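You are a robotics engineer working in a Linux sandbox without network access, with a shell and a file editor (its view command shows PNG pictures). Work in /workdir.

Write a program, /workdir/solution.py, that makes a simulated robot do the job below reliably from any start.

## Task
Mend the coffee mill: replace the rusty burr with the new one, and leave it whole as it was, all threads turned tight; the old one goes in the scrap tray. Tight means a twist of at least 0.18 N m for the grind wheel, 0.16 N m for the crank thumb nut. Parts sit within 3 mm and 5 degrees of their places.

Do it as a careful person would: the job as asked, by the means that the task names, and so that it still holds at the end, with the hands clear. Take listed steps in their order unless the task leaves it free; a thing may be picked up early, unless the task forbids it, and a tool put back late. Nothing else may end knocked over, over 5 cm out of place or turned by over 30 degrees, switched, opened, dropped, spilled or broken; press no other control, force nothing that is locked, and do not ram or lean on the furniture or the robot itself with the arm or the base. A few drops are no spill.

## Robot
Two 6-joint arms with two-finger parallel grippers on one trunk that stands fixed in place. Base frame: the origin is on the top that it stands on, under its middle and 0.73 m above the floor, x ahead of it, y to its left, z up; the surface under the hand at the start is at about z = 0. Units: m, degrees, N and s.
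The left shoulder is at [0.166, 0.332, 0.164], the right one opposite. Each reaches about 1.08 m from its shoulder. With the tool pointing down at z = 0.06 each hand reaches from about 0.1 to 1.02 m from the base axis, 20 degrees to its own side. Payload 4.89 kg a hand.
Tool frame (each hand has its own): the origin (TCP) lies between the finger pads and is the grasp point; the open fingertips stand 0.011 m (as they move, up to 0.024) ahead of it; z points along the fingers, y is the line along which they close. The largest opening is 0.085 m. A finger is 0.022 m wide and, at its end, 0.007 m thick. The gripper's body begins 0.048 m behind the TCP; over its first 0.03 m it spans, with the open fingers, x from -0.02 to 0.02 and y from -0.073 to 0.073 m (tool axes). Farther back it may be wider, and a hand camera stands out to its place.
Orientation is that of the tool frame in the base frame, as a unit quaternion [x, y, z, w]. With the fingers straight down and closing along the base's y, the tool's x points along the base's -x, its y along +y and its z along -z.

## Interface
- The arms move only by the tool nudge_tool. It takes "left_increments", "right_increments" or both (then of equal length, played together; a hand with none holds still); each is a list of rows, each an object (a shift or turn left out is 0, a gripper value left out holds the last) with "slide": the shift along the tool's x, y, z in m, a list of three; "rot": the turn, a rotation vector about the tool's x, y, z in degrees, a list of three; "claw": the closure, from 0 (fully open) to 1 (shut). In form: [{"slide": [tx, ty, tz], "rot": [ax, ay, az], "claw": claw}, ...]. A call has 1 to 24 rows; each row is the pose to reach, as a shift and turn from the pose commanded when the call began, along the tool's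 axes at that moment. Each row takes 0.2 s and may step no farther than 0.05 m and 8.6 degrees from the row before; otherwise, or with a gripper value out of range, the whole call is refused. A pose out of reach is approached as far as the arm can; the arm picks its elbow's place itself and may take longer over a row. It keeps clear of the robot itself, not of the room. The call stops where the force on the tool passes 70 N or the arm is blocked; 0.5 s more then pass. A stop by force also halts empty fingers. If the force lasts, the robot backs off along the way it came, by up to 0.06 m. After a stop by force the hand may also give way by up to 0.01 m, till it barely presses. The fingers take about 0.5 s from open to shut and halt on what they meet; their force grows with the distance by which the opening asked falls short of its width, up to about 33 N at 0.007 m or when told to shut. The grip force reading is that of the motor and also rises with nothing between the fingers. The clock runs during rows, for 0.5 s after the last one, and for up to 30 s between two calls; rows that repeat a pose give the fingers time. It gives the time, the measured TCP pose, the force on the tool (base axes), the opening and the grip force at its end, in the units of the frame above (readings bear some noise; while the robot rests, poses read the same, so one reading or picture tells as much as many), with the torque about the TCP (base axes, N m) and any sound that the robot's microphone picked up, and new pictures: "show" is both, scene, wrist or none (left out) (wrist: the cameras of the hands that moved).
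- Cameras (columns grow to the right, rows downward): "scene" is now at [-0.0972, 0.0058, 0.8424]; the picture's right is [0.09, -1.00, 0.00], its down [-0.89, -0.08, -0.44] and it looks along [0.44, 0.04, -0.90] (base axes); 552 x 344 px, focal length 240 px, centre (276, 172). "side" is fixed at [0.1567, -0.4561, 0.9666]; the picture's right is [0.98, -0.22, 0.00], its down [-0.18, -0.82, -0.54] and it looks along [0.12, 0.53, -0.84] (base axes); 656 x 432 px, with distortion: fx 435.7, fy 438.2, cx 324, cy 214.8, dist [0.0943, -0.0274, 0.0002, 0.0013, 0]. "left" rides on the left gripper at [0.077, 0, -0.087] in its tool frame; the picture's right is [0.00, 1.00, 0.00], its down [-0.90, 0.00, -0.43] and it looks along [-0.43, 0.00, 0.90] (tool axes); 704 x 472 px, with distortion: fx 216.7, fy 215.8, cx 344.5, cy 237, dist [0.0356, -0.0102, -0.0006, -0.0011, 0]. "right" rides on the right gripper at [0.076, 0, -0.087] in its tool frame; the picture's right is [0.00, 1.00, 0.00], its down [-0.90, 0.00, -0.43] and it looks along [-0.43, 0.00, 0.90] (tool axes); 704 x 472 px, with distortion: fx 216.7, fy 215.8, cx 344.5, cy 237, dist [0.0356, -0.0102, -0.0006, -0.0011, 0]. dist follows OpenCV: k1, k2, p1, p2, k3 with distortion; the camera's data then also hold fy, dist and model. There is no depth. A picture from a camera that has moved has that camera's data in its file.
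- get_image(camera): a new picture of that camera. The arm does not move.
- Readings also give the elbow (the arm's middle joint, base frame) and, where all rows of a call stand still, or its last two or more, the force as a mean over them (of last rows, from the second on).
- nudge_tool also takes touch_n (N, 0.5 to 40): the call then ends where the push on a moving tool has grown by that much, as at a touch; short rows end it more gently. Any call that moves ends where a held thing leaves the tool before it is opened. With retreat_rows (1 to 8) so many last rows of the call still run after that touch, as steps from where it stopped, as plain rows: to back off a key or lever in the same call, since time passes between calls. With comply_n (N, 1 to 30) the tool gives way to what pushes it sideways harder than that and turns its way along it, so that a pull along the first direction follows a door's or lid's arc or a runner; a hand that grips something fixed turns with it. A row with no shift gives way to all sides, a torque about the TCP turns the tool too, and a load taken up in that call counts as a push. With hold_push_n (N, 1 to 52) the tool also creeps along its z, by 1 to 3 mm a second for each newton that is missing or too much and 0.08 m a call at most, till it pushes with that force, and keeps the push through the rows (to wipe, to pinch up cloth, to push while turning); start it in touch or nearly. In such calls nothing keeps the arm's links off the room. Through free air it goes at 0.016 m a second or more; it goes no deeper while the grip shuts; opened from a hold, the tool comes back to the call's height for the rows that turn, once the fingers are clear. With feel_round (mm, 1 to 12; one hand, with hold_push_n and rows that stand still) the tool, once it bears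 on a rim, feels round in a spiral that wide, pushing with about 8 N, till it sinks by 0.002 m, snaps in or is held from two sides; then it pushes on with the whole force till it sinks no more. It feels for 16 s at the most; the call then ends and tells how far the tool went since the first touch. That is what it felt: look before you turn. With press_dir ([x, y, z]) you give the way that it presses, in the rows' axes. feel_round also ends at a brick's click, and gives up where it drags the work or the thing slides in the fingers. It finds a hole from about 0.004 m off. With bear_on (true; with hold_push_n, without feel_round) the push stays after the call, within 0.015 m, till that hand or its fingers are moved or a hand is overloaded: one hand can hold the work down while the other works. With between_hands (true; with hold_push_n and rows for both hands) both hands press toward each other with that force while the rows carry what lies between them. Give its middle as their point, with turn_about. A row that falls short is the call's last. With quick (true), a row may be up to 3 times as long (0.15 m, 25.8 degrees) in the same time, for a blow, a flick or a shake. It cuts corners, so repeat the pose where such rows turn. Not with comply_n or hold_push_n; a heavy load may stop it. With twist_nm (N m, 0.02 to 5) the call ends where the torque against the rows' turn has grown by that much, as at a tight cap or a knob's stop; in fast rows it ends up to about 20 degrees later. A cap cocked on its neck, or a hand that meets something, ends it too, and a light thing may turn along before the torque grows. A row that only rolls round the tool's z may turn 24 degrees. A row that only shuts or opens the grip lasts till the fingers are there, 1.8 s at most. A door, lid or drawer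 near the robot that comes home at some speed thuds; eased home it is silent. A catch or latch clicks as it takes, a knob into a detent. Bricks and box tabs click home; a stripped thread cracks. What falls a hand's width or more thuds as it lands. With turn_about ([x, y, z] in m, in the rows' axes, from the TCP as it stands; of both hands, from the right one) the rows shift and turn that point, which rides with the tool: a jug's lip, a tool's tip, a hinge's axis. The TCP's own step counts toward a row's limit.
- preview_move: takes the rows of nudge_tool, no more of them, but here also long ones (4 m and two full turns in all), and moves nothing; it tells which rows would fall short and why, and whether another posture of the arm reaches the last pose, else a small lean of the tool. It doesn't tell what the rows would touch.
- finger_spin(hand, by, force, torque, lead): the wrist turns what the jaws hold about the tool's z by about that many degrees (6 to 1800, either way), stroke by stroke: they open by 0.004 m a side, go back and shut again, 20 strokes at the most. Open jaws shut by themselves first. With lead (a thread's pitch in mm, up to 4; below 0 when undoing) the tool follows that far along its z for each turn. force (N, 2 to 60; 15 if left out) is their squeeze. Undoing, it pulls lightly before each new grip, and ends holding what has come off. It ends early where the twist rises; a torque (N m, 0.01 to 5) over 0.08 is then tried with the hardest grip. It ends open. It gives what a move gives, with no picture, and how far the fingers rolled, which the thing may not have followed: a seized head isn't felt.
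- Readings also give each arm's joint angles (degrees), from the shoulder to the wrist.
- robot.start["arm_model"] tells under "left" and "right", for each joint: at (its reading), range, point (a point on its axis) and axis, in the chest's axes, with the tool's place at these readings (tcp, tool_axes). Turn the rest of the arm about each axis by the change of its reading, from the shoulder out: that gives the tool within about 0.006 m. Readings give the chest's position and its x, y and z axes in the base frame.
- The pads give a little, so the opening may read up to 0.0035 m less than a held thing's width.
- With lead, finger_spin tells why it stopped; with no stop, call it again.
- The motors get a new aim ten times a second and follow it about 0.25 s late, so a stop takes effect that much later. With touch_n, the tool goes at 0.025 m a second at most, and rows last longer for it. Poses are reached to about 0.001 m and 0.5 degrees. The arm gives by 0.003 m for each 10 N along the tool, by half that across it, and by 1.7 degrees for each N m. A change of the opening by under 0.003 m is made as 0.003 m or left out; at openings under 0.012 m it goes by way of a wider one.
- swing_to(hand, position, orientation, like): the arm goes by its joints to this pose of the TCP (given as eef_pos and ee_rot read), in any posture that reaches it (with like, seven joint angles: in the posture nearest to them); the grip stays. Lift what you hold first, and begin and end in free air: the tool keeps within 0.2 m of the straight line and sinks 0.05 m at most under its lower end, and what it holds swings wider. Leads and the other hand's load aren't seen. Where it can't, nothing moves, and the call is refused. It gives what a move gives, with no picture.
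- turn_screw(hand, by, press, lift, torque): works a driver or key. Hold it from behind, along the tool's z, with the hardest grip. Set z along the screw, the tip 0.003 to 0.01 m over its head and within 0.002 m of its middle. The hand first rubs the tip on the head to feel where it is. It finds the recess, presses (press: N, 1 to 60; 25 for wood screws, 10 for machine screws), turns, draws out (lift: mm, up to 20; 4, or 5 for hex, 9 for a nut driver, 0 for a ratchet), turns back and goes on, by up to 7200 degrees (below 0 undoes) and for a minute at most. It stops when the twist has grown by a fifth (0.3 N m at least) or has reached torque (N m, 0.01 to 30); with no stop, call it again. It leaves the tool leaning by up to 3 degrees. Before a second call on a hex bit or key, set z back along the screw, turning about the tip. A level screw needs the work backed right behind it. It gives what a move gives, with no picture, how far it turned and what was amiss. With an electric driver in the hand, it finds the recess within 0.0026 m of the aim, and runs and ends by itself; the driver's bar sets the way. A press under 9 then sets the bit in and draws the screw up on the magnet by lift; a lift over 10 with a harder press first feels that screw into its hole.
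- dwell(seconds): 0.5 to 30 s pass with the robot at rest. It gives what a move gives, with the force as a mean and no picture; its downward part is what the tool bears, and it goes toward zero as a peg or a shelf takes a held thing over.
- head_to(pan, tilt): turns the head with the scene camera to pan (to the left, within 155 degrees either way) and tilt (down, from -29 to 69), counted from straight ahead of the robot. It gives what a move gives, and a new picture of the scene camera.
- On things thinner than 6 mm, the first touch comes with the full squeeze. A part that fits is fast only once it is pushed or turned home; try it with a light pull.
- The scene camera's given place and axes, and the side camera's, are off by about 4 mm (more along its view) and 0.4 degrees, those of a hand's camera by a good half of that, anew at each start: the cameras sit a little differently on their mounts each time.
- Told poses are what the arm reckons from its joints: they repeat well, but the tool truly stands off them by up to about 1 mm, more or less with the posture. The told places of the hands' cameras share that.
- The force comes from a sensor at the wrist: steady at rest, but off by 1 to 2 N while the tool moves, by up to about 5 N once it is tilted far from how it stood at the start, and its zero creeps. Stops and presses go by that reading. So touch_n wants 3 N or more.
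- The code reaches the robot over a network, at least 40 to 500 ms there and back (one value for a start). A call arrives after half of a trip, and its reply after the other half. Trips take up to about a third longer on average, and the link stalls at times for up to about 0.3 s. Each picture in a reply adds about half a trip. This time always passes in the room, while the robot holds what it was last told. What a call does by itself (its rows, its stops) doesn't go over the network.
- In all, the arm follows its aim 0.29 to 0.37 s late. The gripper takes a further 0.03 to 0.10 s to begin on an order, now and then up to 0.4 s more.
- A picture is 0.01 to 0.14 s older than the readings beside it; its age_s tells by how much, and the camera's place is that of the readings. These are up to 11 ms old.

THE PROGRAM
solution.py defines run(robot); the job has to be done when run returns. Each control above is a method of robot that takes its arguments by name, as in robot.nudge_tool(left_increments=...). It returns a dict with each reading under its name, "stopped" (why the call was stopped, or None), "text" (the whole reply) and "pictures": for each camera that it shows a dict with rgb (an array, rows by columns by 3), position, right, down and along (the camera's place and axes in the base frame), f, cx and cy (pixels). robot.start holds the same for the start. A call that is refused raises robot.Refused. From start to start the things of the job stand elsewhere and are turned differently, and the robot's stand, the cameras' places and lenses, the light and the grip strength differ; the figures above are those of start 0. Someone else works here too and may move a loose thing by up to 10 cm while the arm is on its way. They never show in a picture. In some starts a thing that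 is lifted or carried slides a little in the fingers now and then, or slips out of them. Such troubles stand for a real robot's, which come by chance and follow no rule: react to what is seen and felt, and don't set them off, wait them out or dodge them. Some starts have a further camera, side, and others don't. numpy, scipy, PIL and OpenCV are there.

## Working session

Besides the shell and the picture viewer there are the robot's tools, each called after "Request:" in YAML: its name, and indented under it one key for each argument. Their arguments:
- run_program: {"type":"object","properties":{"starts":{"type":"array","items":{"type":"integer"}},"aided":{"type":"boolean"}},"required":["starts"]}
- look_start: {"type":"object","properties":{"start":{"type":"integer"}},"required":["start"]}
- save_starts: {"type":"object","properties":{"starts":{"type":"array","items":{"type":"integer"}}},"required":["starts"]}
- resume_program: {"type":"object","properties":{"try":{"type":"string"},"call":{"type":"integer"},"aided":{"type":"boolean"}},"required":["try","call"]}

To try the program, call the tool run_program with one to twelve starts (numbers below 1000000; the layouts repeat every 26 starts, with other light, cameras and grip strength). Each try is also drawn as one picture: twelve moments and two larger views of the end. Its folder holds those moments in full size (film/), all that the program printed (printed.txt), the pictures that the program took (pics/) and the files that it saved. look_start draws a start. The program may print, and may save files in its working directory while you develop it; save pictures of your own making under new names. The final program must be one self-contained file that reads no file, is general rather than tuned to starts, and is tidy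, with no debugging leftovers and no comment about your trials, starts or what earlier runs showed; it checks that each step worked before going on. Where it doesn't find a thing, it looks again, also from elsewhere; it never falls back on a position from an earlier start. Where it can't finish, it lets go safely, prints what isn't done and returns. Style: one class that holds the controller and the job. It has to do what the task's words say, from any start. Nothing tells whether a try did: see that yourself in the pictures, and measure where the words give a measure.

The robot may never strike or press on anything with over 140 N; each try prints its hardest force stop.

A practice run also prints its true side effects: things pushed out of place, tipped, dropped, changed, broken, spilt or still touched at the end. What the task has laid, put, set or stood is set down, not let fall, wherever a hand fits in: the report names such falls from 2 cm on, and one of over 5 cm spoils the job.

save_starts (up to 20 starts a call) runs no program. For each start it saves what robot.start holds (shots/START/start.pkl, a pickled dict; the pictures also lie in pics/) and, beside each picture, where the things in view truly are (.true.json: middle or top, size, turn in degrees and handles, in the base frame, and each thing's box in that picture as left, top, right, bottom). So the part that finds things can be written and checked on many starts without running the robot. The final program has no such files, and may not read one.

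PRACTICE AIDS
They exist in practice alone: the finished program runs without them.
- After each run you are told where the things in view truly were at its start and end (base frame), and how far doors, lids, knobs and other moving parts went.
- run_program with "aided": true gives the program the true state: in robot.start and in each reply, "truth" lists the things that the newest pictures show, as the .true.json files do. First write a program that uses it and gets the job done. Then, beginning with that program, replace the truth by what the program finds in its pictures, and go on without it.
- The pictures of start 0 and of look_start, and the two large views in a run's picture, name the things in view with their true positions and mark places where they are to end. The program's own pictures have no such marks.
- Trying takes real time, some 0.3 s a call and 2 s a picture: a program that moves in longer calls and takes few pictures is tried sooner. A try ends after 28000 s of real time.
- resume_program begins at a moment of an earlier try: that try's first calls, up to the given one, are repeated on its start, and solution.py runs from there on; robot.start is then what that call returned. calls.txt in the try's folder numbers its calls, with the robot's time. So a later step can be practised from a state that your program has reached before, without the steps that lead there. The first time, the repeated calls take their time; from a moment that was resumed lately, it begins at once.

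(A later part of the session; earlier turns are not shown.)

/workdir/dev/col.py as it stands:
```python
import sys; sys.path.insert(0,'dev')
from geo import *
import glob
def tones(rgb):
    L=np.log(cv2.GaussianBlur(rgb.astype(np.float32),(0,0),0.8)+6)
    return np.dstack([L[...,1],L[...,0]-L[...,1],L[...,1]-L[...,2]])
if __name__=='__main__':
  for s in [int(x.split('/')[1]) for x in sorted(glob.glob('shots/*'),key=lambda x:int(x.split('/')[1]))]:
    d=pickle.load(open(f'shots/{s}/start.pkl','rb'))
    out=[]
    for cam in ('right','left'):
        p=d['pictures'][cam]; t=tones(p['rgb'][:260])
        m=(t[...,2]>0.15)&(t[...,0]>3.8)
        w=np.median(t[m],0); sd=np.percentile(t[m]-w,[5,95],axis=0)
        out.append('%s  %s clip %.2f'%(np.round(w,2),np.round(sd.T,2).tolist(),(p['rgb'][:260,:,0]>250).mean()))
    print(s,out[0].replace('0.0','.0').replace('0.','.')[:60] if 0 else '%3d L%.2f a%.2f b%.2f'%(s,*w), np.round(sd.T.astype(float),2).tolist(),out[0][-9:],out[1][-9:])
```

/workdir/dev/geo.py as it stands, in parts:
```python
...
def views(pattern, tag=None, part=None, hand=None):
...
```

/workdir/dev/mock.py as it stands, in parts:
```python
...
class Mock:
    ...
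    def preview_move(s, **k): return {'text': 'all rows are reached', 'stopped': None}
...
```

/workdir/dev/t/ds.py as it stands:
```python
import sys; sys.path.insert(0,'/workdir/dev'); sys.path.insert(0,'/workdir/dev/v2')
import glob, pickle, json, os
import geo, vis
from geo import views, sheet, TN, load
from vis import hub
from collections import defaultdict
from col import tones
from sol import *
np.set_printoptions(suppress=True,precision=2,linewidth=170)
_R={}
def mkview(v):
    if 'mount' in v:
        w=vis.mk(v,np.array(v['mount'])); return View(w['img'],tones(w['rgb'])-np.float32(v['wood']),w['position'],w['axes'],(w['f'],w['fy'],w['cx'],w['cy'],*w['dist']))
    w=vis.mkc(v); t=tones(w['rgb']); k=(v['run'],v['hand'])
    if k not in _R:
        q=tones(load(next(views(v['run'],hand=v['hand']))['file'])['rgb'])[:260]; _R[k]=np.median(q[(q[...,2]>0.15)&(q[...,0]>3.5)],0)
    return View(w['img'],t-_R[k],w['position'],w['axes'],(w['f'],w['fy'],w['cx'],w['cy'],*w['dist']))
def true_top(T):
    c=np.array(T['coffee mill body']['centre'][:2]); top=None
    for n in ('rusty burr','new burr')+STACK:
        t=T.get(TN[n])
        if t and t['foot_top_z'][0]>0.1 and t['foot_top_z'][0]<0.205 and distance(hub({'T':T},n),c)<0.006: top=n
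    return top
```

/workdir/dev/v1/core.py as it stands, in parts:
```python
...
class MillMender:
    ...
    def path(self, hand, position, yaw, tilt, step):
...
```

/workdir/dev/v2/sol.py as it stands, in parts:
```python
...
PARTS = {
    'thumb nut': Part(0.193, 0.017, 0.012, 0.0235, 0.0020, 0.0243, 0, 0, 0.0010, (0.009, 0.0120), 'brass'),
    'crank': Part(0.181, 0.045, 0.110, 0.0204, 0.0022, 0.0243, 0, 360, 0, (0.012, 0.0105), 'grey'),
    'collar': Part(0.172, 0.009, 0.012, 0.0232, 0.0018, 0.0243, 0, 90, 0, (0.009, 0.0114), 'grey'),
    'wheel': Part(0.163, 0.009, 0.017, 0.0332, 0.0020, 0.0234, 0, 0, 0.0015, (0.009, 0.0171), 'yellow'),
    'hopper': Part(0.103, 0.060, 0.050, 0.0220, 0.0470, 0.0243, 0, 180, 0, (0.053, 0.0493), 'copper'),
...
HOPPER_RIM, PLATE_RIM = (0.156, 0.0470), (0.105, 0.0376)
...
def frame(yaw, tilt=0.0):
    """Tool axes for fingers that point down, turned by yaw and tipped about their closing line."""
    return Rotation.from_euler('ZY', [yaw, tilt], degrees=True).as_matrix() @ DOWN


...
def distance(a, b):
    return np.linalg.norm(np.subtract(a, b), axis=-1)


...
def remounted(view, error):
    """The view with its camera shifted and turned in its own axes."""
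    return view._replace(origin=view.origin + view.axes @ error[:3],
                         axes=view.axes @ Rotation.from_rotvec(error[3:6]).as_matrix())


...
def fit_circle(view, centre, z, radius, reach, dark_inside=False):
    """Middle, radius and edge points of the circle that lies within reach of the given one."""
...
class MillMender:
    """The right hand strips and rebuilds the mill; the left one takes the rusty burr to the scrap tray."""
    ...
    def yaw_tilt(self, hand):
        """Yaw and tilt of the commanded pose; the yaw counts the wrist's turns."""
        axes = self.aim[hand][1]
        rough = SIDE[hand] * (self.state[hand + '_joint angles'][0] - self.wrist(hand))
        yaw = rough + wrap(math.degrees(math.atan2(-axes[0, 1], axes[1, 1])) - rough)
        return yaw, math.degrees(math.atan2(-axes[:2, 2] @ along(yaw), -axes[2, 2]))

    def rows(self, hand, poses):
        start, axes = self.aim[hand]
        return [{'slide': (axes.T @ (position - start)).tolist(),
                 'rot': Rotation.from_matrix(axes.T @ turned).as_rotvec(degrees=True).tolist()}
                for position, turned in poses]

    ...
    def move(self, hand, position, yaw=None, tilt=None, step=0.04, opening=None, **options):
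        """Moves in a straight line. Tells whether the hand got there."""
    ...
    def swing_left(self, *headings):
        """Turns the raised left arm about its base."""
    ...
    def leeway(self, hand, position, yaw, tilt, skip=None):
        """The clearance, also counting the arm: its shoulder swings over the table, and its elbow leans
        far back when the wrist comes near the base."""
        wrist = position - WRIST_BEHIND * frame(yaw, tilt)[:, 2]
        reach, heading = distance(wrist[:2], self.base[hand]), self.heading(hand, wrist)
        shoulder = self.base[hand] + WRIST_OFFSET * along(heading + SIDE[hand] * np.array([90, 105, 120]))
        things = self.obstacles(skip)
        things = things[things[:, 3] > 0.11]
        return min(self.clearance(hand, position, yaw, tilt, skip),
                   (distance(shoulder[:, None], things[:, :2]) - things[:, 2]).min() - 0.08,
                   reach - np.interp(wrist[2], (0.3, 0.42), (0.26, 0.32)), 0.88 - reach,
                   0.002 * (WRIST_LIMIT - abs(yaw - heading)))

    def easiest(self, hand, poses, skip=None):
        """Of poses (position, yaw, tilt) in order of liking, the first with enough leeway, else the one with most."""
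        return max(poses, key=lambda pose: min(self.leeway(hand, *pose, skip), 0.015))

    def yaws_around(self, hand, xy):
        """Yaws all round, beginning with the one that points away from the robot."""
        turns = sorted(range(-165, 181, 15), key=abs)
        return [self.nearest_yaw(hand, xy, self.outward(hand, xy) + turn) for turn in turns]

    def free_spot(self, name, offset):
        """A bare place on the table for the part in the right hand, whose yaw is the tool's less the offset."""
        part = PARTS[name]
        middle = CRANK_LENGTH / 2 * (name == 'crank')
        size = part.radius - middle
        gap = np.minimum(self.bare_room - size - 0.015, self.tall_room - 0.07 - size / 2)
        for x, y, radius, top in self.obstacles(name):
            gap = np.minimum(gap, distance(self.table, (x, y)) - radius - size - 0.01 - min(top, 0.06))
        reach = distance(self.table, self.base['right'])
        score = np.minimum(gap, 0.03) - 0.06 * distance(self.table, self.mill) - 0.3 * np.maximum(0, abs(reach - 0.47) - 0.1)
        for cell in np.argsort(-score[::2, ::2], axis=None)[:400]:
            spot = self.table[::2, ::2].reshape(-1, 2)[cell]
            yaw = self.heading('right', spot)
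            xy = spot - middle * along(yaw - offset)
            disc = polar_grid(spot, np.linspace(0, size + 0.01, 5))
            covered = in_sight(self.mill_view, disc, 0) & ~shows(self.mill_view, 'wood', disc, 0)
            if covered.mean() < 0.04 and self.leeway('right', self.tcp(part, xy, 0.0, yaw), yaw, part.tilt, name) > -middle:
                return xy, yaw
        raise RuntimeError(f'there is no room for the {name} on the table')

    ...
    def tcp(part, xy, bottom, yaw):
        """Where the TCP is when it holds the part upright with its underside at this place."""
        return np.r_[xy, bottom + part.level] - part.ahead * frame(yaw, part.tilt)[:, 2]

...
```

Request:
run_program:
  starts: [122]
  aided: true

```text
start 122: the program ran to its end; ended at 539 s after 266 calls; force stops 0; side effects: none; picture: runs/019_start122/film.png
truly, at the start (base frame, m): coffee mill body middle [0.255, -0.187, 0.102], turned -137.0 degrees; new burr middle [0.219, -0.37, 0.02], turned -61.0 degrees; mill hopper middle [0.255, -0.187, 0.133], turned -137.0 degrees; lock collar middle [0.255, -0.187, 0.176], turned -137.0 degrees; mill crank middle [0.219, -0.221, 0.203], turned -137.0 degrees; grind wheel middle [0.255, -0.187, 0.168], turned -137.0 degrees; crank thumb nut middle [0.255, -0.187, 0.201], turned -137.0 degrees; rusty burr middle [0.255, -0.187, 0.119], turned -137.0 degrees; cmill scrap top [0.26, 0.302, 0.004], turned -106.0 degrees; coffee mill leaflet middle [0.643, -0.126, 0.133], turned -88.0 degrees; coffee mill drawer middle [0.241, -0.172, 0.028], slid to 0.0 (shut 0.0, open 0.06); blue parts tray middle [0.219, -0.37, 0.006], turned -61.0 degrees
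truly, at the end (base frame, m): coffee mill body middle [0.26, -0.189, 0.102], turned -136.0 degrees; new burr middle [0.219, -0.37, 0.02], turned -61.0 degrees; mill hopper middle [0.22, 0.079, 0.03], turned -123.0 degrees; lock collar middle [0.16, -0.02, 0.005], turned -123.0 degrees; mill crank middle [0.428, -0.36, 0.023], turned 168.0 degrees; grind wheel middle [0.321, 0.01, 0.005], turned -130.0 degrees; crank thumb nut middle [0.391, -0.06, 0.009], turned -147.0 degrees; rusty burr middle [0.267, 0.298, 0.02], turned 148.0 degrees; cmill scrap top [0.26, 0.302, 0.004], turned -106.0 degrees; blue parts tray middle [0.219, -0.37, 0.006], turned -61.0 degrees; coffee mill drawer middle [0.245, -0.175, 0.028], slid to 0.0 (shut 0.0, open 0.06)
truly, parts that move: coffee mill drawer slides from 0 (shut) to 60 (open) mm: 0 at the start, 0 to 0 on the way, 0 at the end
68 SLID thumb nut setdown inhand [-0.9 -0.4 20.1] (was [-0.2  0.3 17.2]) tilt 0 dyaw -1
85 SLID crank setdown inhand [1.  0.5 8.6] (was [ 0.6 -0.5  6.7]) tilt 4 dyaw 0
! 223 new burr grasp<pick_up<install right hand out of reach, : row 5 (row 5: the arm would meet the robot's body; short by 0.005 m and 0.0 degrees)
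225 no grip on new burr
! 233 new burr grasp<pick_up<install right hand out of reach, : row 3 (row 3: the arm would meet the robot's body; short by 0.004 m and 0.0 degrees)
235 no grip on new burr
! 243 new burr grasp<pick_up<install right hand out of reach, : row 4 (row 4: the arm would meet the robot's body; short by 0.005 m and 0.0 degrees)
245 no grip on new burr
! 253 new burr grasp<pick_up<install right hand out of reach, : row 4 (row 4: the arm would meet the robot's body; short by 0.004 m and 0.0 degrees)
255 no grip on new burr
! 263 new burr grasp<pick_up<install right hand out of reach, : row 4 (row 4: the arm would meet the robot's body; short by 0.007 m and 0.0 degrees)
265 no grip on new burr
Stopped because the new burr does not go on. Not done: put the new burr on; put the hopper on; put the wheel on; put the collar on; put the crank on; put the thumb nut on.
```

```bash
cd /workdir; grep -n '^#' runs/019_start122/calls.log | cut -c1-150 | head -50; grep -A12 '^213 ' runs/019_start122/calls.log | cut -c1-200;  grep -B8 -A2 '^223 ' runs/019_start122/calls.log | cut -c1-200
```

```text
19:# mount [-0.4  0.   4.6  6.2  4.4  0. ]
23:# mill err [ 1.1 -0.2] yaw 0.0 top thumb nut / thumb nut
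29:#  thumb nut gripped inhand [ 0.   0.5 18.6] (was [ 0.   0.5 18.6]) tilt 0 dyaw 0
56:#  thumb nut gripped inhand [-0.2  0.3 17.2] (was [-0.2  0.3 17.2]) tilt 0 dyaw 0
61:# SLID thumb nut setdown inhand [-0.9 -0.4 20.1] (was [-0.2  0.3 17.2]) tilt 0 dyaw -1
67:# mill err [ 1.3 -1.1] yaw -0.5 top crank / crank
72:#  crank gripped inhand [ 0.6 -0.5  6.7] (was [ 0.6 -0.5  6.7]) tilt 4 dyaw 0
73:#  crank gripped inhand [ 0.6 -0.5  6.7] (was [ 0.6 -0.5  6.7]) tilt 4 dyaw 0
78:# SLID crank setdown inhand [1.  0.5 8.6] (was [ 0.6 -0.5  6.7]) tilt 4 dyaw 0
84:# mill err [ 0.7 -0.6] yaw 0.2 top collar / collar
89:#  collar gripped inhand [ 0.4  0.1 20.2] (was [ 0.4  0.1 20.2]) tilt 0 dyaw 0
90:#  collar gripped inhand [ 0.4  0.1 20.2] (was [ 0.4  0.1 20.2]) tilt 0 dyaw 0
95:#  collar setdown inhand [ 0.4  0.4 21.2] (was [ 0.4  0.1 20.2]) tilt 0 dyaw 0
101:# mill err [ 1.  -0.8] yaw 0.2 top wheel / wheel
107:#  wheel gripped inhand [-1.5 -0.3 20.9] (was [-1.5 -0.3 20.9]) tilt 0 dyaw 0
134:#  wheel gripped inhand [ 0.5 -0.6 21.4] (was [ 0.5 -0.6 21.4]) tilt 0 dyaw 0
139:#  wheel setdown inhand [-0.3 -0.2 22.4] (was [ 0.5 -0.6 21.4]) tilt 0 dyaw 1
145:# mill err [ 1.3 -1.6] yaw 0.5 top hopper / hopper
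150:#  hopper gripped inhand [ 0.6 -0.2 41.4] (was [ 0.6 -0.2 41.4]) tilt 0 dyaw 0
151:#  hopper gripped inhand [ 0.6 -0.2 41.4] (was [ 0.6 -0.2 41.4]) tilt 0 dyaw 0
157:#  hopper setdown inhand [-0.3  0.2 41.6] (was [ 0.6 -0.2 41.4]) tilt 0 dyaw 0
163:# mill err [ 0.5 -1.4] yaw 0.2 top rusty burr / rusty burr
175:# mount [ 1.2  1.6 -0.7 -2.9  3.4 -1. ]
178:# mill err [-1.  -0.7] yaw 0.2 top rusty burr / rusty burr
183:#  rusty burr gripped inhand [-5.7 -0.2 27.8] (was [-5.7 -0.2 27.8]) tilt 0 dyaw 0
184:#  rusty burr gripped inhand [-5.7 -0.2 27.8] (was [-5.7 -0.2 27.8]) tilt 0 dyaw 0
192:#  rusty burr setdown inhand [-5.9  0.  27.8] (was [-5.7 -0.2 27.8]) tilt 0 dyaw -0
198:# found rusty burr at [0.265 0.298] err [-1.6  0.4] yaw 0.0 floor 0.004/0.004 tilt 0 calls 3
203:# mill err [ 0.4 -1.4] yaw 0.2 top None / None
206:# found new burr at [ 0.22  -0.371] err [ 0.8 -1. ] yaw 0.0 floor 0.004/0.004 tilt 0 calls 3
212:# no grip on new burr
216:# found new burr at [ 0.22  -0.371] err [ 0.7 -0.9] yaw 0.0 floor 0.004/0.004 tilt 0 calls 4
223:# no grip on new burr
227:# found new burr at [ 0.22  -0.371] err [ 0.8 -1. ] yaw 0.0 floor 0.004/0.004 tilt 0 calls 4
234:# no grip on new burr
238:# found new burr at [ 0.22  -0.371] err [ 0.8 -1. ] yaw 0.0 floor 0.004/0.004 tilt 0 calls 4
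245:# no grip on new burr
249:# found new burr at [ 0.22  -0.371] err [ 0.7 -1.1] yaw 0.0 floor 0.004/0.004 tilt 0 calls 4
256:# no grip on new burr
213 t450 rusty burr swing_left<scrap_rusty_burr l [0.3327 0.2586 0.3397] F[-0.4 -0.7 -0.4] M[0.09 -0.06 0.03] w60.3 j 6 -28 -25 
214 t452 rusty burr swing_left<scrap_rusty_burr l [0.4733 0.5055 0.4195] F[-0.3 -1 0.1] M[0.11 -0.07 0.04] w60.3 j -30 -11 -0 
215 t455 rusty burr swing_left<scrap_rusty_burr l [-0.0251 0.8325 0.4197] F[-0.2 -0.3 -0.1] M[0.04 -0.05 0.03] w60.3 j -120 -11 -0 
216 t459  travel<view_mill<measure_mill r [0.3093 -0.132 0.2607] F[-0.8 -0.1 0] M[0.02 -0.12 0.01] w60.3 j 29 -18 -20 
# mill err [ 0.4 -1.4] yaw 0.2 top None / None
218 t463 new burr travel<look_down<find r [0.2682 -0.3746 0.2602] F[-0.6 -0.1 -0.4] M[0.01 -0.05 -0.01] w60.3 j -11 -24 -21 
219 t465 new burr travel<look_down<find r [0.2668 -0.3749 0.1022] F[-0.5 -0.7 -0.5] M[0.09 -0.05 -0.04] w60.3 j -11 -15 -21 
# found new burr at [ 0.22  -0.371] err [ 0.8 -1. ] yaw 0.0 floor 0.004/0.004 tilt 0 calls 3
221 t468 new burr travel<grasp<pick_up r [0.2276 -0.375 0.0949] F[-0.4 -0.7 -0.5] M[0.12 -0.04 -0.08] w35.2 j -32 -27 -3 
222 t469 new burr travel<grasp<pick_up r [0.2271 -0.3754 0.0668] F[-0.7 -0.9 -0.2] M[0.11 -0.1 -0.08] w35.2 j -32 -23 -4 
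223 t471 new burr grasp<pick_up<install r [0.2283 -0.3754 0.0549] F[-0.4 -0.9 -0.2] M[0.12 -0.05 -0.09] w35.2 j -32 -21 -4 right hand out of reach, approached as far as the arm can: row 5 (row 5: the 
224 t472 new burr jaws<let_go<grasp r [0.2283 -0.3754 0.0549] F[-0.5 -1 -0.1] M[0.14 -0.06 -0.1] w35.2 j -32 -21 -3 
225 t474 new burr let_go<grasp<pick_up r [0.2277 -0.375 0.0749] F[-0.6 -0.8 -1] M[0.14 -0.03 -0.11] w35.2 j -32 -24 -4 
215 t455 rusty burr swing_left<scrap_rusty_burr l [-0.0251 0.8325 0.4197] F[-0.2 -0.3 -0.1] M[0.04 -0.05 0.03] w60.3 j -120 -11 -0 
216 t459  travel<view_mill<measure_mill r [0.3093 -0.132 0.2607] F[-0.8 -0.1 0] M[0.02 -0.12 0.01] w60.3 j 29 -18 -20 
# mill err [ 0.4 -1.4] yaw 0.2 top None / None
218 t463 new burr travel<look_down<find r [0.2682 -0.3746 0.2602] F[-0.6 -0.1 -0.4] M[0.01 -0.05 -0.01] w60.3 j -11 -24 -21 
219 t465 new burr travel<look_down<find r [0.2668 -0.3749 0.1022] F[-0.5 -0.7 -0.5] M[0.09 -0.05 -0.04] w60.3 j -11 -15 -21 
# found new burr at [ 0.22  -0.371] err [ 0.8 -1. ] yaw 0.0 floor 0.004/0.004 tilt 0 calls 3
221 t468 new burr travel<grasp<pick_up r [0.2276 -0.375 0.0949] F[-0.4 -0.7 -0.5] M[0.12 -0.04 -0.08] w35.2 j -32 -27 -3 
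222 t469 new burr travel<grasp<pick_up r [0.2271 -0.3754 0.0668] F[-0.7 -0.9 -0.2] M[0.11 -0.1 -0.08] w35.2 j -32 -23 -4 
223 t471 new burr grasp<pick_up<install r [0.2283 -0.3754 0.0549] F[-0.4 -0.9 -0.2] M[0.12 -0.05 -0.09] w35.2 j -32 -21 -4 right hand out of reach, approached as far as the arm can: row 5 (row 5: the 
224 t472 new burr jaws<let_go<grasp r [0.2283 -0.3754 0.0549] F[-0.5 -1 -0.1] M[0.14 -0.06 -0.1] w35.2 j -32 -21 -3 
225 t474 new burr let_go<grasp<pick_up r [0.2277 -0.375 0.0749] F[-0.6 -0.8 -1] M[0.14 -0.03 -0.11] w35.2 j -32 -24 -4 
```

View /workdir/runs/019_start122/room.png

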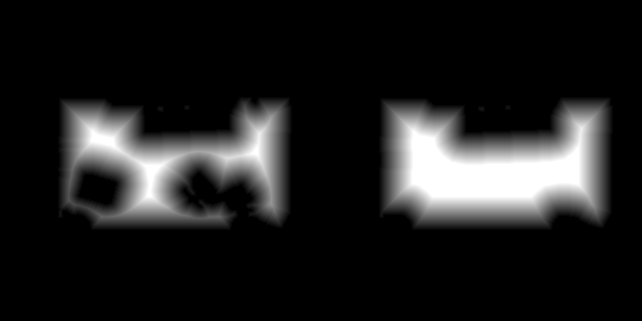

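View /workdir/runs/019_start122/film.png

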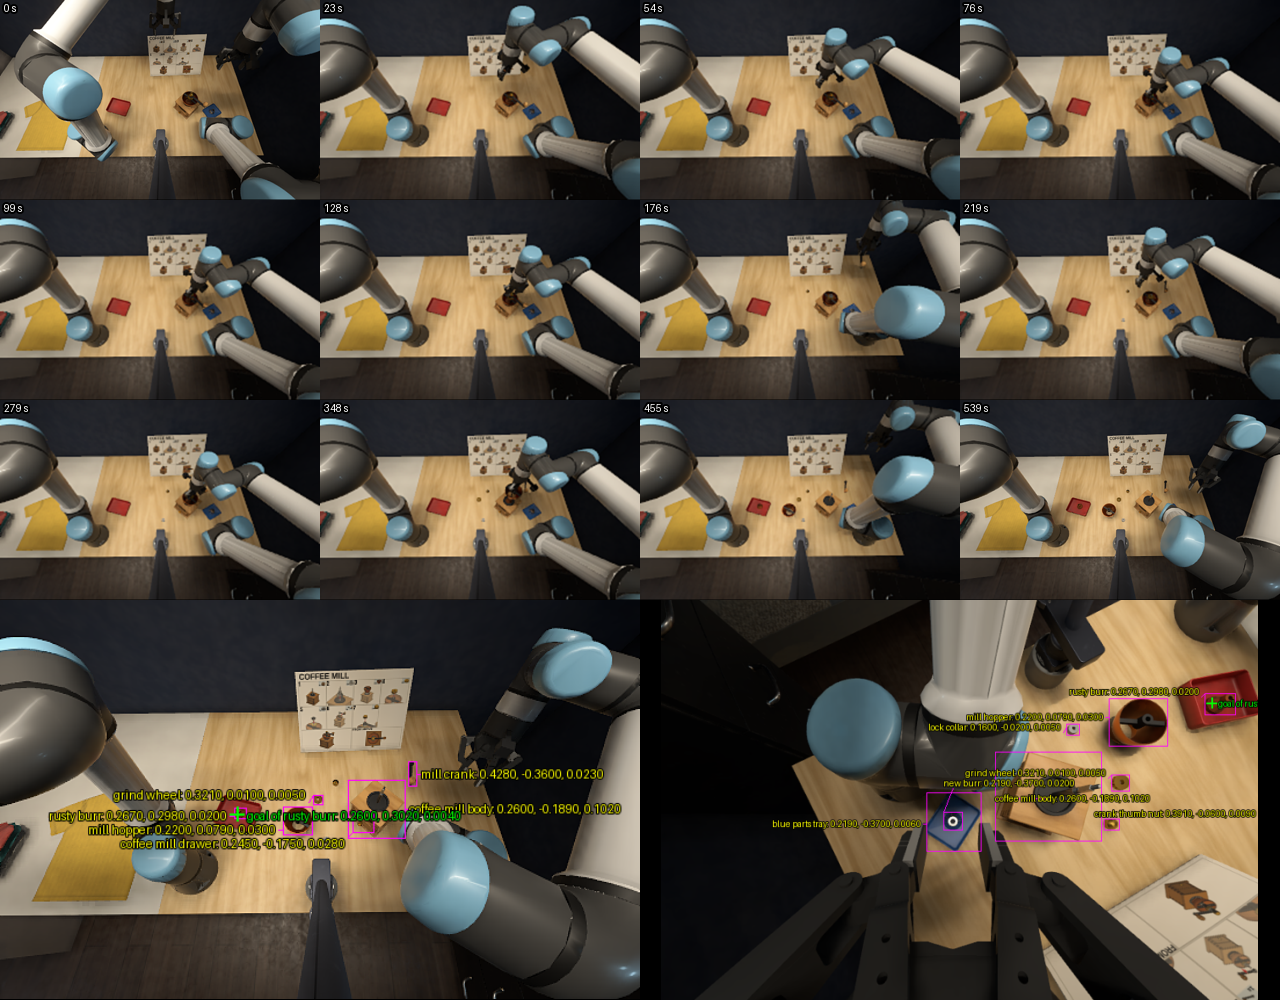

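```bash
cd /workdir; python3 - <<'E'
import sys; sys.path.insert(0,'dev')
from geo import *
last=None
for v in views('019*'):
    b=v['T'].get('coffee mill body')
    if b and (b['centre'],b['yaw'])!=last: last=(b['centre'],b['yaw']); print(v['n'],v['tag'],v['part'],last)
E
grep -A12 '^226 ' runs/019_start122/calls.log | cut -c1-160; grep -B3 -A1 'meet the robot' runs/017_start122/calls.log | tail -8 | cut -c1-250;  grep 'new burr gripped' -B6 runs/017_start106/calls.log | head -8| cut -c1-200; grep -c . runs/017_start122/calls.log; grep -o 'row [0-9]*: [^;]*' runs/017_start122/calls.log | sort | uniq -c
```

```text
4 survey  ([0.255, -0.187, 0.102], -137.0)
36 gripped thumb nut ([0.256, -0.188, 0.102], -138.0)
63 gripped thumb nut ([0.256, -0.187, 0.102], -137.0)
79 gripped crank ([0.257, -0.188, 0.102], -138.0)
114 gripped wheel ([0.257, -0.189, 0.102], -139.0)
141 gripped wheel ([0.259, -0.188, 0.102], -136.0)
157 gripped hopper ([0.26, -0.189, 0.102], -136.0)
226 t475 new burr travel<look_down<find r [0.2278 -0.3751 0.1548] F[-0.9 -0.5 -1.1] M[0.11 -0.05 -0.1] w35.2 j -32 -32 -4 
227 t478 new burr travel<look_down<find r [0.2652 -0.3578 0.1543] F[-0.8 -1.2 -1] M[0.13 -0.05 -0.08] w60.3 j -6 -19 -20 
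228 t479 new burr travel<look_down<find r [0.2647 -0.3579 0.1013] F[-0.3 -1 -0.6] M[0.12 -0.03 -0.07] w60.3 j -6 -14 -20 
# found new burr at [ 0.22  -0.371] err [ 0.7 -0.9] yaw 0.0 floor 0.004/0.004 tilt 0 calls 4
230 t481 new burr travel<grasp<pick_up r [0.2649 -0.3575 0.1551] F[-0.6 -0.8 -1] M[0.09 -0.03 -0.07] w60.3 j -7 -19 -20 
231 t483 new burr travel<grasp<pick_up r [0.2282 -0.3748 0.1542] F[-0.6 -0.8 -0.9] M[0.14 -0.04 -0.11] w35.2 j -32 -31 -3 
232 t485 new burr travel<grasp<pick_up r [0.2277 -0.3752 0.0662] F[-0.4 -0.7 -0.4] M[0.11 -0.06 -0.07] w35.2 j -32 -22 -3 
233 t487 new burr grasp<pick_up<install r [0.2276 -0.3753 0.0585] F[-0.7 -0.8 -0.3] M[0.11 -0.09 -0.09] w35.2 j -32 -21 -3 right hand out of reach, approached a
234 t488 new burr jaws<let_go<grasp r [0.2275 -0.3753 0.0585] F[-0.6 -1.2 -0.1] M[0.15 -0.09 -0.1] w35.2 j -32 -21 -3 
235 t489 new burr let_go<grasp<pick_up r [0.2274 -0.3752 0.0778] F[-0.9 -0.8 -1.2] M[0.15 -0.06 -0.12] w35.5 j -32 -24 -3 
# no grip on new burr
236 t491 new burr travel<look_down<find r [0.2272 -0.3752 0.1547] F[-0.7 -0.9 -1] M[0.15 -0.04 -0.11] w35.5 j -32 -32 -3 
237 t493 new burr travel<look_down<find r [0.2645 -0.3563 0.1554] F[-0.7 -1.1 -1.4] M[0.11 -0.03 -0.07] w60.3 j -6 -19 -20 
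215 t408 travel<view<find r [0.248 -0.4862 0.1989] F[1.6 0.7 0.5] M[-0.06 0.12 0.09] w60.5 j6 -22 
217 t410 travel<view<find r [0.2476 -0.4858 0.1001] F[1.7 1 0.8] M[-0.09 0.13 0.1] w60.5 j6 -21 
219 t412 travel<grasp<put_on r [0.2168 -0.4752 0.0989] F[2 0.8 0] M[-0.04 0.23 0.08] w35.2 j6 -24 
220 t413 travel<grasp<put_on r [0.2159 -0.4748 0.0668] F[1.8 0.7 0.2] M[-0.05 0.16 0.08] w35.2 j6 -24 
222 t415 grasp<put_on<mend r [0.2162 -0.4759 0.0463] F[2 0.9 0.2] M[-0.08 0.22 0.12] w35.2 j6 -24 
223 t416 jaws<grasp<put_on r [0.2162 -0.4759 0.0464] F[1.9 0.7 0.4] M[-0.12 0.2 0.1] w21.2 j6 -24 
# new burr gripped inhand [-4.5  0.5 27.9] tilt 0 dyaw -38 | from mill [  27. -422.] dyaw 21
--
216
      1 row 10: the arm would meet the other arm
      1 row 15: the arm would meet the other arm
     24 row 1: the arm would meet the other arm
      1 row 20: the arm would meet the other arm
      1 row 2: the arm would meet the other arm
      1 row 3: the arm would meet the other arm
      1 row 5: the arm would meet the other arm
```

```bash
cd /workdir; grep -rh -i 'preview' runs/*/printed.txt | head -3; grep -rn 'preview_move' dev/e*.py dev/base.py | head -3; grep -rh -i 'all rows\|reached' runs/*/printed.txt | head -5 | cut -c1-300; cd dev/t; cat > r3.py <<'E'
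from ds import *
for run in sys.argv[1:]:
  for hand,rim in (('right',HOPPER_RIM),('left',PLATE_RIM)):
    vs=list(views(run,'calibrate|measure_mill',hand=hand))
    if len(vs)<6: continue
    m=np.array(vs[5]['mount'])
    for v in vs[:6]:
        w=remounted(mkview(v),m-np.array(v['mount'])); c=np.array(v['T']['coffee mill body']['centre'][:2])
        xy,r,p=fit_circle(w,c,*rim,0.003,True); R=Rotation.from_quat(v['rot']).as_matrix()
        print(hand,((xy-c)*1e3).round(2),round(r*1e3,2),len(p),'tool z',np.degrees(R[:2,2]).round(2))
E
python3 r3.py '019*'; grep -B3 -A3 'thumb nut gripped' ../../runs/019_start122/calls.log | head -12 | cut -c1-140
```

```text
right [ 1.07 -0.62] 47.08 89 tool z [-0.1  -0.05]
right [ 0.68 -1.13] 47.13 87 tool z [-0.1  -0.05]
right [ 0.99 -0.88] 46.94 89 tool z [-18.5  -21.95]
right [ 0.67 -0.77] 47.85 61 tool z [-0.16 -0.03]
right [ 1.07 -0.12] 46.94 66 tool z [-0.11  0.01]
right [ 1.1  -0.25] 47.08 90 tool z [-0.05  0.1 ]
left [-0.99 -0.84] 37.63 90 tool z [ 0.41 -0.07]
left [-0.9  -0.74] 37.51 90 tool z [-0.11 -0.3 ]
left [-1.17 -1.12] 37.71 90 tool z [-18.99 -21.42]
left [-0.41 -0.84] 37.78 84 tool z [0.04 0.25]
left [-1.09 -0.22] 37.88 87 tool z [-0.14 -0.22]
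left [-1.05 -0.68] 37.66 90 tool z [ 0.05 -0.1 ]
33 t62 thumb nut travel<grasp<take_off r [0.2564 -0.1879 0.2405] F[-0.3 -0.4 0.3] M[0.08 -0.02 0.01] w38.5 j 24 -31 165 
34 t65 thumb nut grasp<take_off<remove r [0.2557 -0.1877 0.2194] F[-0.4 -0.5 0.7] M[0.08 -0.04 0.01] w38.5 j 24 -30 165 
35 t66 thumb nut jaws<grasp<take_off r [0.2557 -0.1876 0.2196] F[-4.2 -1 0.8] M[0.1 -0.01 0.1] w23.3 j 24 -30 166 
#  thumb nut gripped inhand [ 0.   0.5 18.6] (was [ 0.   0.5 18.6]) tilt 0 dyaw 0
37 t71 thumb nut roll<unscrew<take_off r [0.2561 -0.1876 0.2203] F[-0.6 0.4 0] M[0.01 -0.1 -0.02] w22.9 j 24 -30 -166 
38 t72 thumb nut jaws<unscrew<take_off r [0.2561 -0.1876 0.2203] F[-0.3 0 -0.1] M[0.01 -0.03 0.01] w35.2 j 24 -30 -166 
39 t76 thumb nut roll<unscrew<take_off r [0.256 -0.1877 0.22] F[-0.5 -0.2 0] M[0.03 -0.06 0.01] w35.2 j 24 -30 166 
--
60 t133 thumb nut jaws<unscrew<take_off r [0.2562 -0.1871 0.2244] F[-0.7 0.2 0] M[0 -0.07 0.01] w23.7 j 24 -30 166 
61 t137 thumb nut roll<unscrew<take_off r [0.2563 -0.1875 0.2253] F[-0.5 -0.4 0.4] M[0.08 -0.08 0] w23.3 j 24 -30 -166 
62 t139 thumb nut unscrew<take_off<remove r [0.2561 -0.1876 0.2312] F[-0.8 -0.3 -0.6] M[0.06 -0.11 -0.02] w23.3 j 24 -30 -166 
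#  thumb nut gripped inhand [-0.2  0.3 17.2] (was [-0.2  0.3 17.2]) tilt 0 dyaw 0
```

```bash
cd /workdir; cat > dev/t/prev.py <<'E'

def run(robot):
    m = MillMender(robot); m.swing_left(40, 120); part = PARTS['new burr']
    m.move('right', np.array([0.31, -0.13, 0.26]), 50)
    def pv(p, yaw, tilt):
        y0, t0 = m.yaw_tilt('right'); s = m.aim['right'][0]
        poses = [((s + np.r_[p[:2], 0.2]) / 2, frame((y0 + yaw) / 2, tilt / 2)), (np.r_[p[:2], 0.2], frame(yaw, tilt)), (p, frame(yaw, tilt))]
        return robot.preview_move(right_increments=m.rows('right', poses))
    for yaw in (17, -28, 190):
        r = pv(m.tcp(part, np.array([0.22, -0.371]), 0.004, yaw), yaw, 30); print({k: v for k, v in r.items() if k != 'pictures'})
    for tilt in (0, 30, 45):
      for r_ in (0.12, 0.15, 0.18, 0.22, 0.26, 0.30):
        xy = np.array([0.06 + r_, -0.42]); out = ''
        for yaw in range(-90, 91, 30):
            t = pv(m.tcp(part._replace(tilt=tilt), xy, 0.0, yaw), yaw, tilt)['text']; out += 'x' if 'short' in t else '.'
        print(tilt, r_, out, end=' | ')
E
python3 - <<'E'
s=open('/workdir/dev/v2/sol.py').read(); open('/workdir/solution.py','w').write(s+open('/workdir/dev/t/prev.py').read())
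E
```

```text
(no output)
```

Request:
run_program:
  starts: [122]
  aided: true

```text
start 122: the program ran to its end; ended at 56 s after 132 calls; force stops 0; side effects: none; picture: runs/020_start122/film.png
truly, at the start (base frame, m): coffee mill body middle [0.255, -0.187, 0.102], turned -137.0 degrees; new burr middle [0.219, -0.37, 0.02], turned -61.0 degrees; mill hopper middle [0.255, -0.187, 0.133], turned -137.0 degrees; lock collar middle [0.255, -0.187, 0.176], turned -137.0 degrees; mill crank middle [0.219, -0.221, 0.203], turned -137.0 degrees; grind wheel middle [0.255, -0.187, 0.168], turned -137.0 degrees; crank thumb nut middle [0.255, -0.187, 0.201], turned -137.0 degrees; rusty burr middle [0.255, -0.187, 0.119], turned -137.0 degrees; cmill scrap top [0.26, 0.302, 0.004], turned -106.0 degrees; coffee mill leaflet middle [0.643, -0.126, 0.133], turned -88.0 degrees; coffee mill drawer middle [0.241, -0.172, 0.028], slid to 0.0 (shut 0.0, open 0.06); blue parts tray middle [0.219, -0.37, 0.006], turned -61.0 degrees
truly, at the end (base frame, m): coffee mill body middle [0.255, -0.187, 0.102], turned -137.0 degrees; new burr middle [0.219, -0.37, 0.02], turned -61.0 degrees; mill hopper middle [0.255, -0.187, 0.133], turned -137.0 degrees; lock collar middle [0.255, -0.187, 0.176], turned -137.0 degrees; mill crank middle [0.219, -0.221, 0.203], turned -137.0 degrees; grind wheel middle [0.255, -0.187, 0.168], turned -137.0 degrees; crank thumb nut middle [0.255, -0.187, 0.201], turned -137.0 degrees; rusty burr middle [0.255, -0.187, 0.119], turned -137.0 degrees; cmill scrap top [0.26, 0.302, 0.004], turned -106.0 degrees; coffee mill drawer middle [0.241, -0.172, 0.028], slid to 0.0 (shut 0.0, open 0.06); blue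 parts tray middle [0.219, -0.37, 0.006], turned -61.0 degrees; coffee mill leaflet middle [0.643, -0.126, 0.133], turned -88.0 degrees
truly, parts that move: coffee mill drawer slides from 0 (shut) to 60 (open) mm: 0 at the start, 0 to 0 on the way, 0 at the end
65], 'yaw': -88.0, 'tilt': 0, 'foot_top_z': [0.0, 0.265]}]}
{'stopped': None, 'text': 'right hand would fall short: row 2, 3 (row 2: joint 6 at its end (1 is at the shoulder); short by 0.055 m and 29.0 degrees; no clear posture reaches the last pose from here)', 'right hand would fall short': 'row 2, 3 (row 2: joint 6 at its end (1 is at the shoulder); short by 0.055 m and 29.0 degrees; no clear posture reaches the last pose from here)', 'truth': [{'name': 'coffee mill body', 'centre': [0.255, -0.187, 0.102], 'size': [0.13, 0.13, 0.204], 'yaw': -137.0, 'tilt': 0, 'foot_top_z': [0.0, 0.204]}, {'name': 'new burr', 'centre': [0.219, -0.37, 0.02], 'size': [0.042, 0.04, 0.031], 'yaw': -61.0, 'tilt': 0, 'foot_top_z': [0.004, 0.035]}, {'name': 'mill hopper', 'centre': [0.255, -0.187, 0.133], 'size': [0.1, 0.1, 0.06], 'yaw': -137.0, 'tilt': 0, 'foot_top_z': [0.103, 0.163]}, {'name': 'lock collar', 'centre': [0.255, -0.187, 0.176], 'size': [0.023, 0.023, 0.009], 'yaw': -137.0, 'tilt': 0, 'foot_top_z': [0.172, 0.181]}, {'name': 'mill crank', 'centre': [0.219, -0.221, 0.203], 'size': [0.119, 0.026, 0.045], 'yaw': -137.0, 'tilt': 0, 'foot_top_z': [0.181, 0.226]}, {'name': 'grind wheel', 'centre': [0.255, -0.187, 0.168], 'size': [0.034, 0.032, 0.009], 'yaw': -137.0, 'tilt': 0, 'foot_top_z': [0.163, 0.172]}, {'name': 'crank thumb nut', 'centre': [0.255, -0.187, 0.201], 'size': [0.024, 0.023, 0.017], 'yaw': -137.0, 'tilt': 0, 'foot_top_z': [0.193, 0.21]}, {'name': 'rusty burr', 'centre': [0.255, -0.187, 0.119], 'size': [0.042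, 0.04, 0.031], 'yaw': -137.0, 'tilt': 0, 'foot_top_z': [0.103, 0.134]}, {'name': 'cmill scrap', 'top': [0.26, 0.302, 0.004], 'size': [0.144, 0.104], 'yaw': -106.0}, {'name': 'coffee mill drawer', 'centre': [0.241, -0.172, 0.028], 'handles': [[0.203, -0.131, 0.033]], 'moves': 'slides', 'axis': [-0.68, 0.73, 0.0], 'now': 0.0, 'shut_open': [0.0, 0.06]}, {'name': 'blue parts tray', 'centre': [0.219, -0.37, 0.006], 'size': [0.11, 0.09, 0.012], 'yaw': -61.0, 'tilt': 0, 'foot_top_z': [0.0, 0.012]}, {'name': 'coffee mill leaflet', 'centre': [0.643, -0.126, 0.133], 'size': [0.42, 0.193, 0.265], 'yaw': -88.0, 'tilt': 0, 'foot_top_z': [0.0, 0.265]}]}
0 0.12 xxxxxxx | 0 0.15 xxxxxxx | 0 0.18 xxxxxxx | 0 0.22 xxxxxxx | 0 0.26 ....... | 0 0.3 ....... | 30 0.12 xxxxxxx | 30 0.15 xxx...x | 30 0.18 xx....x | 30 0.22 x.....x | 30 0.26 ....... | 30 0.3 ....... | 45 0.12 xxx..xx | 45 0.15 xx....x | 45 0.18 x.....x | 45 0.22 x...... | 45 0.26 ....... | 45 0.3 ....... |
```

```bash
cd /workdir; python3 - <<'E'
s=open('dev/v2/sol.py').read()
a=s.index('    def easiest('); b=s.index('    def yaws_around')
s=s[:a]+'''    def reaches(self, hand, position, yaw, tilt):
        """Tells whether the arm can come down to this pose without meeting the robot or the end of a joint."""
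        here = np.r_[self.aim[hand][0], self.yaw_tilt(hand)]
        above = np.r_[position[:2], max(here[2], position[2] + 0.05), yaw, tilt]
        poses = [(pose[:3], frame(*pose[3:])) for pose in np.linspace(here, above, 5)[1:]]
        rows = self.rows(hand, poses + [(position, frame(yaw, tilt))])
        return 'fall short' not in self.robot.preview_move(**{hand + '_increments': rows})['text']

    def easiest(self, hand, poses, skip=None):
        """Of poses (position, yaw, tilt) in order of liking, the first in reach with enough leeway, else the roomiest."""
        poses = sorted(poses, key=lambda pose: -min(self.leeway(hand, *pose, skip), 0.01))
        return next((pose for pose in poses[:12] if self.reaches(hand, *pose)), poses[0])

'''+s[b:]
s=s.replace("(0.26, 0.32)), 0.88","(0.27, 0.325)), 0.88")
s=s.replace("""        score = np.minimum(gap, 0.03) - 0.06 * distance(self.table, self.mill) - 0.3 * np.maximum(0, abs(reach - 0.47) - 0.1)
""","""        score = (np.minimum(gap, 0.03) + 0.15 * np.minimum(self.tall_room, 0.17)
                 - 0.06 * distance(self.table, self.mill) - 0.3 * np.maximum(0, abs(reach - 0.48) - 0.1))
""")
open('dev/v2/sol.py','w').write(s)
E
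cat dev/v2/sol.py dev/v2/aid.py > solution.py; python3 -m py_compile solution.py
```

```text
(no output)
```

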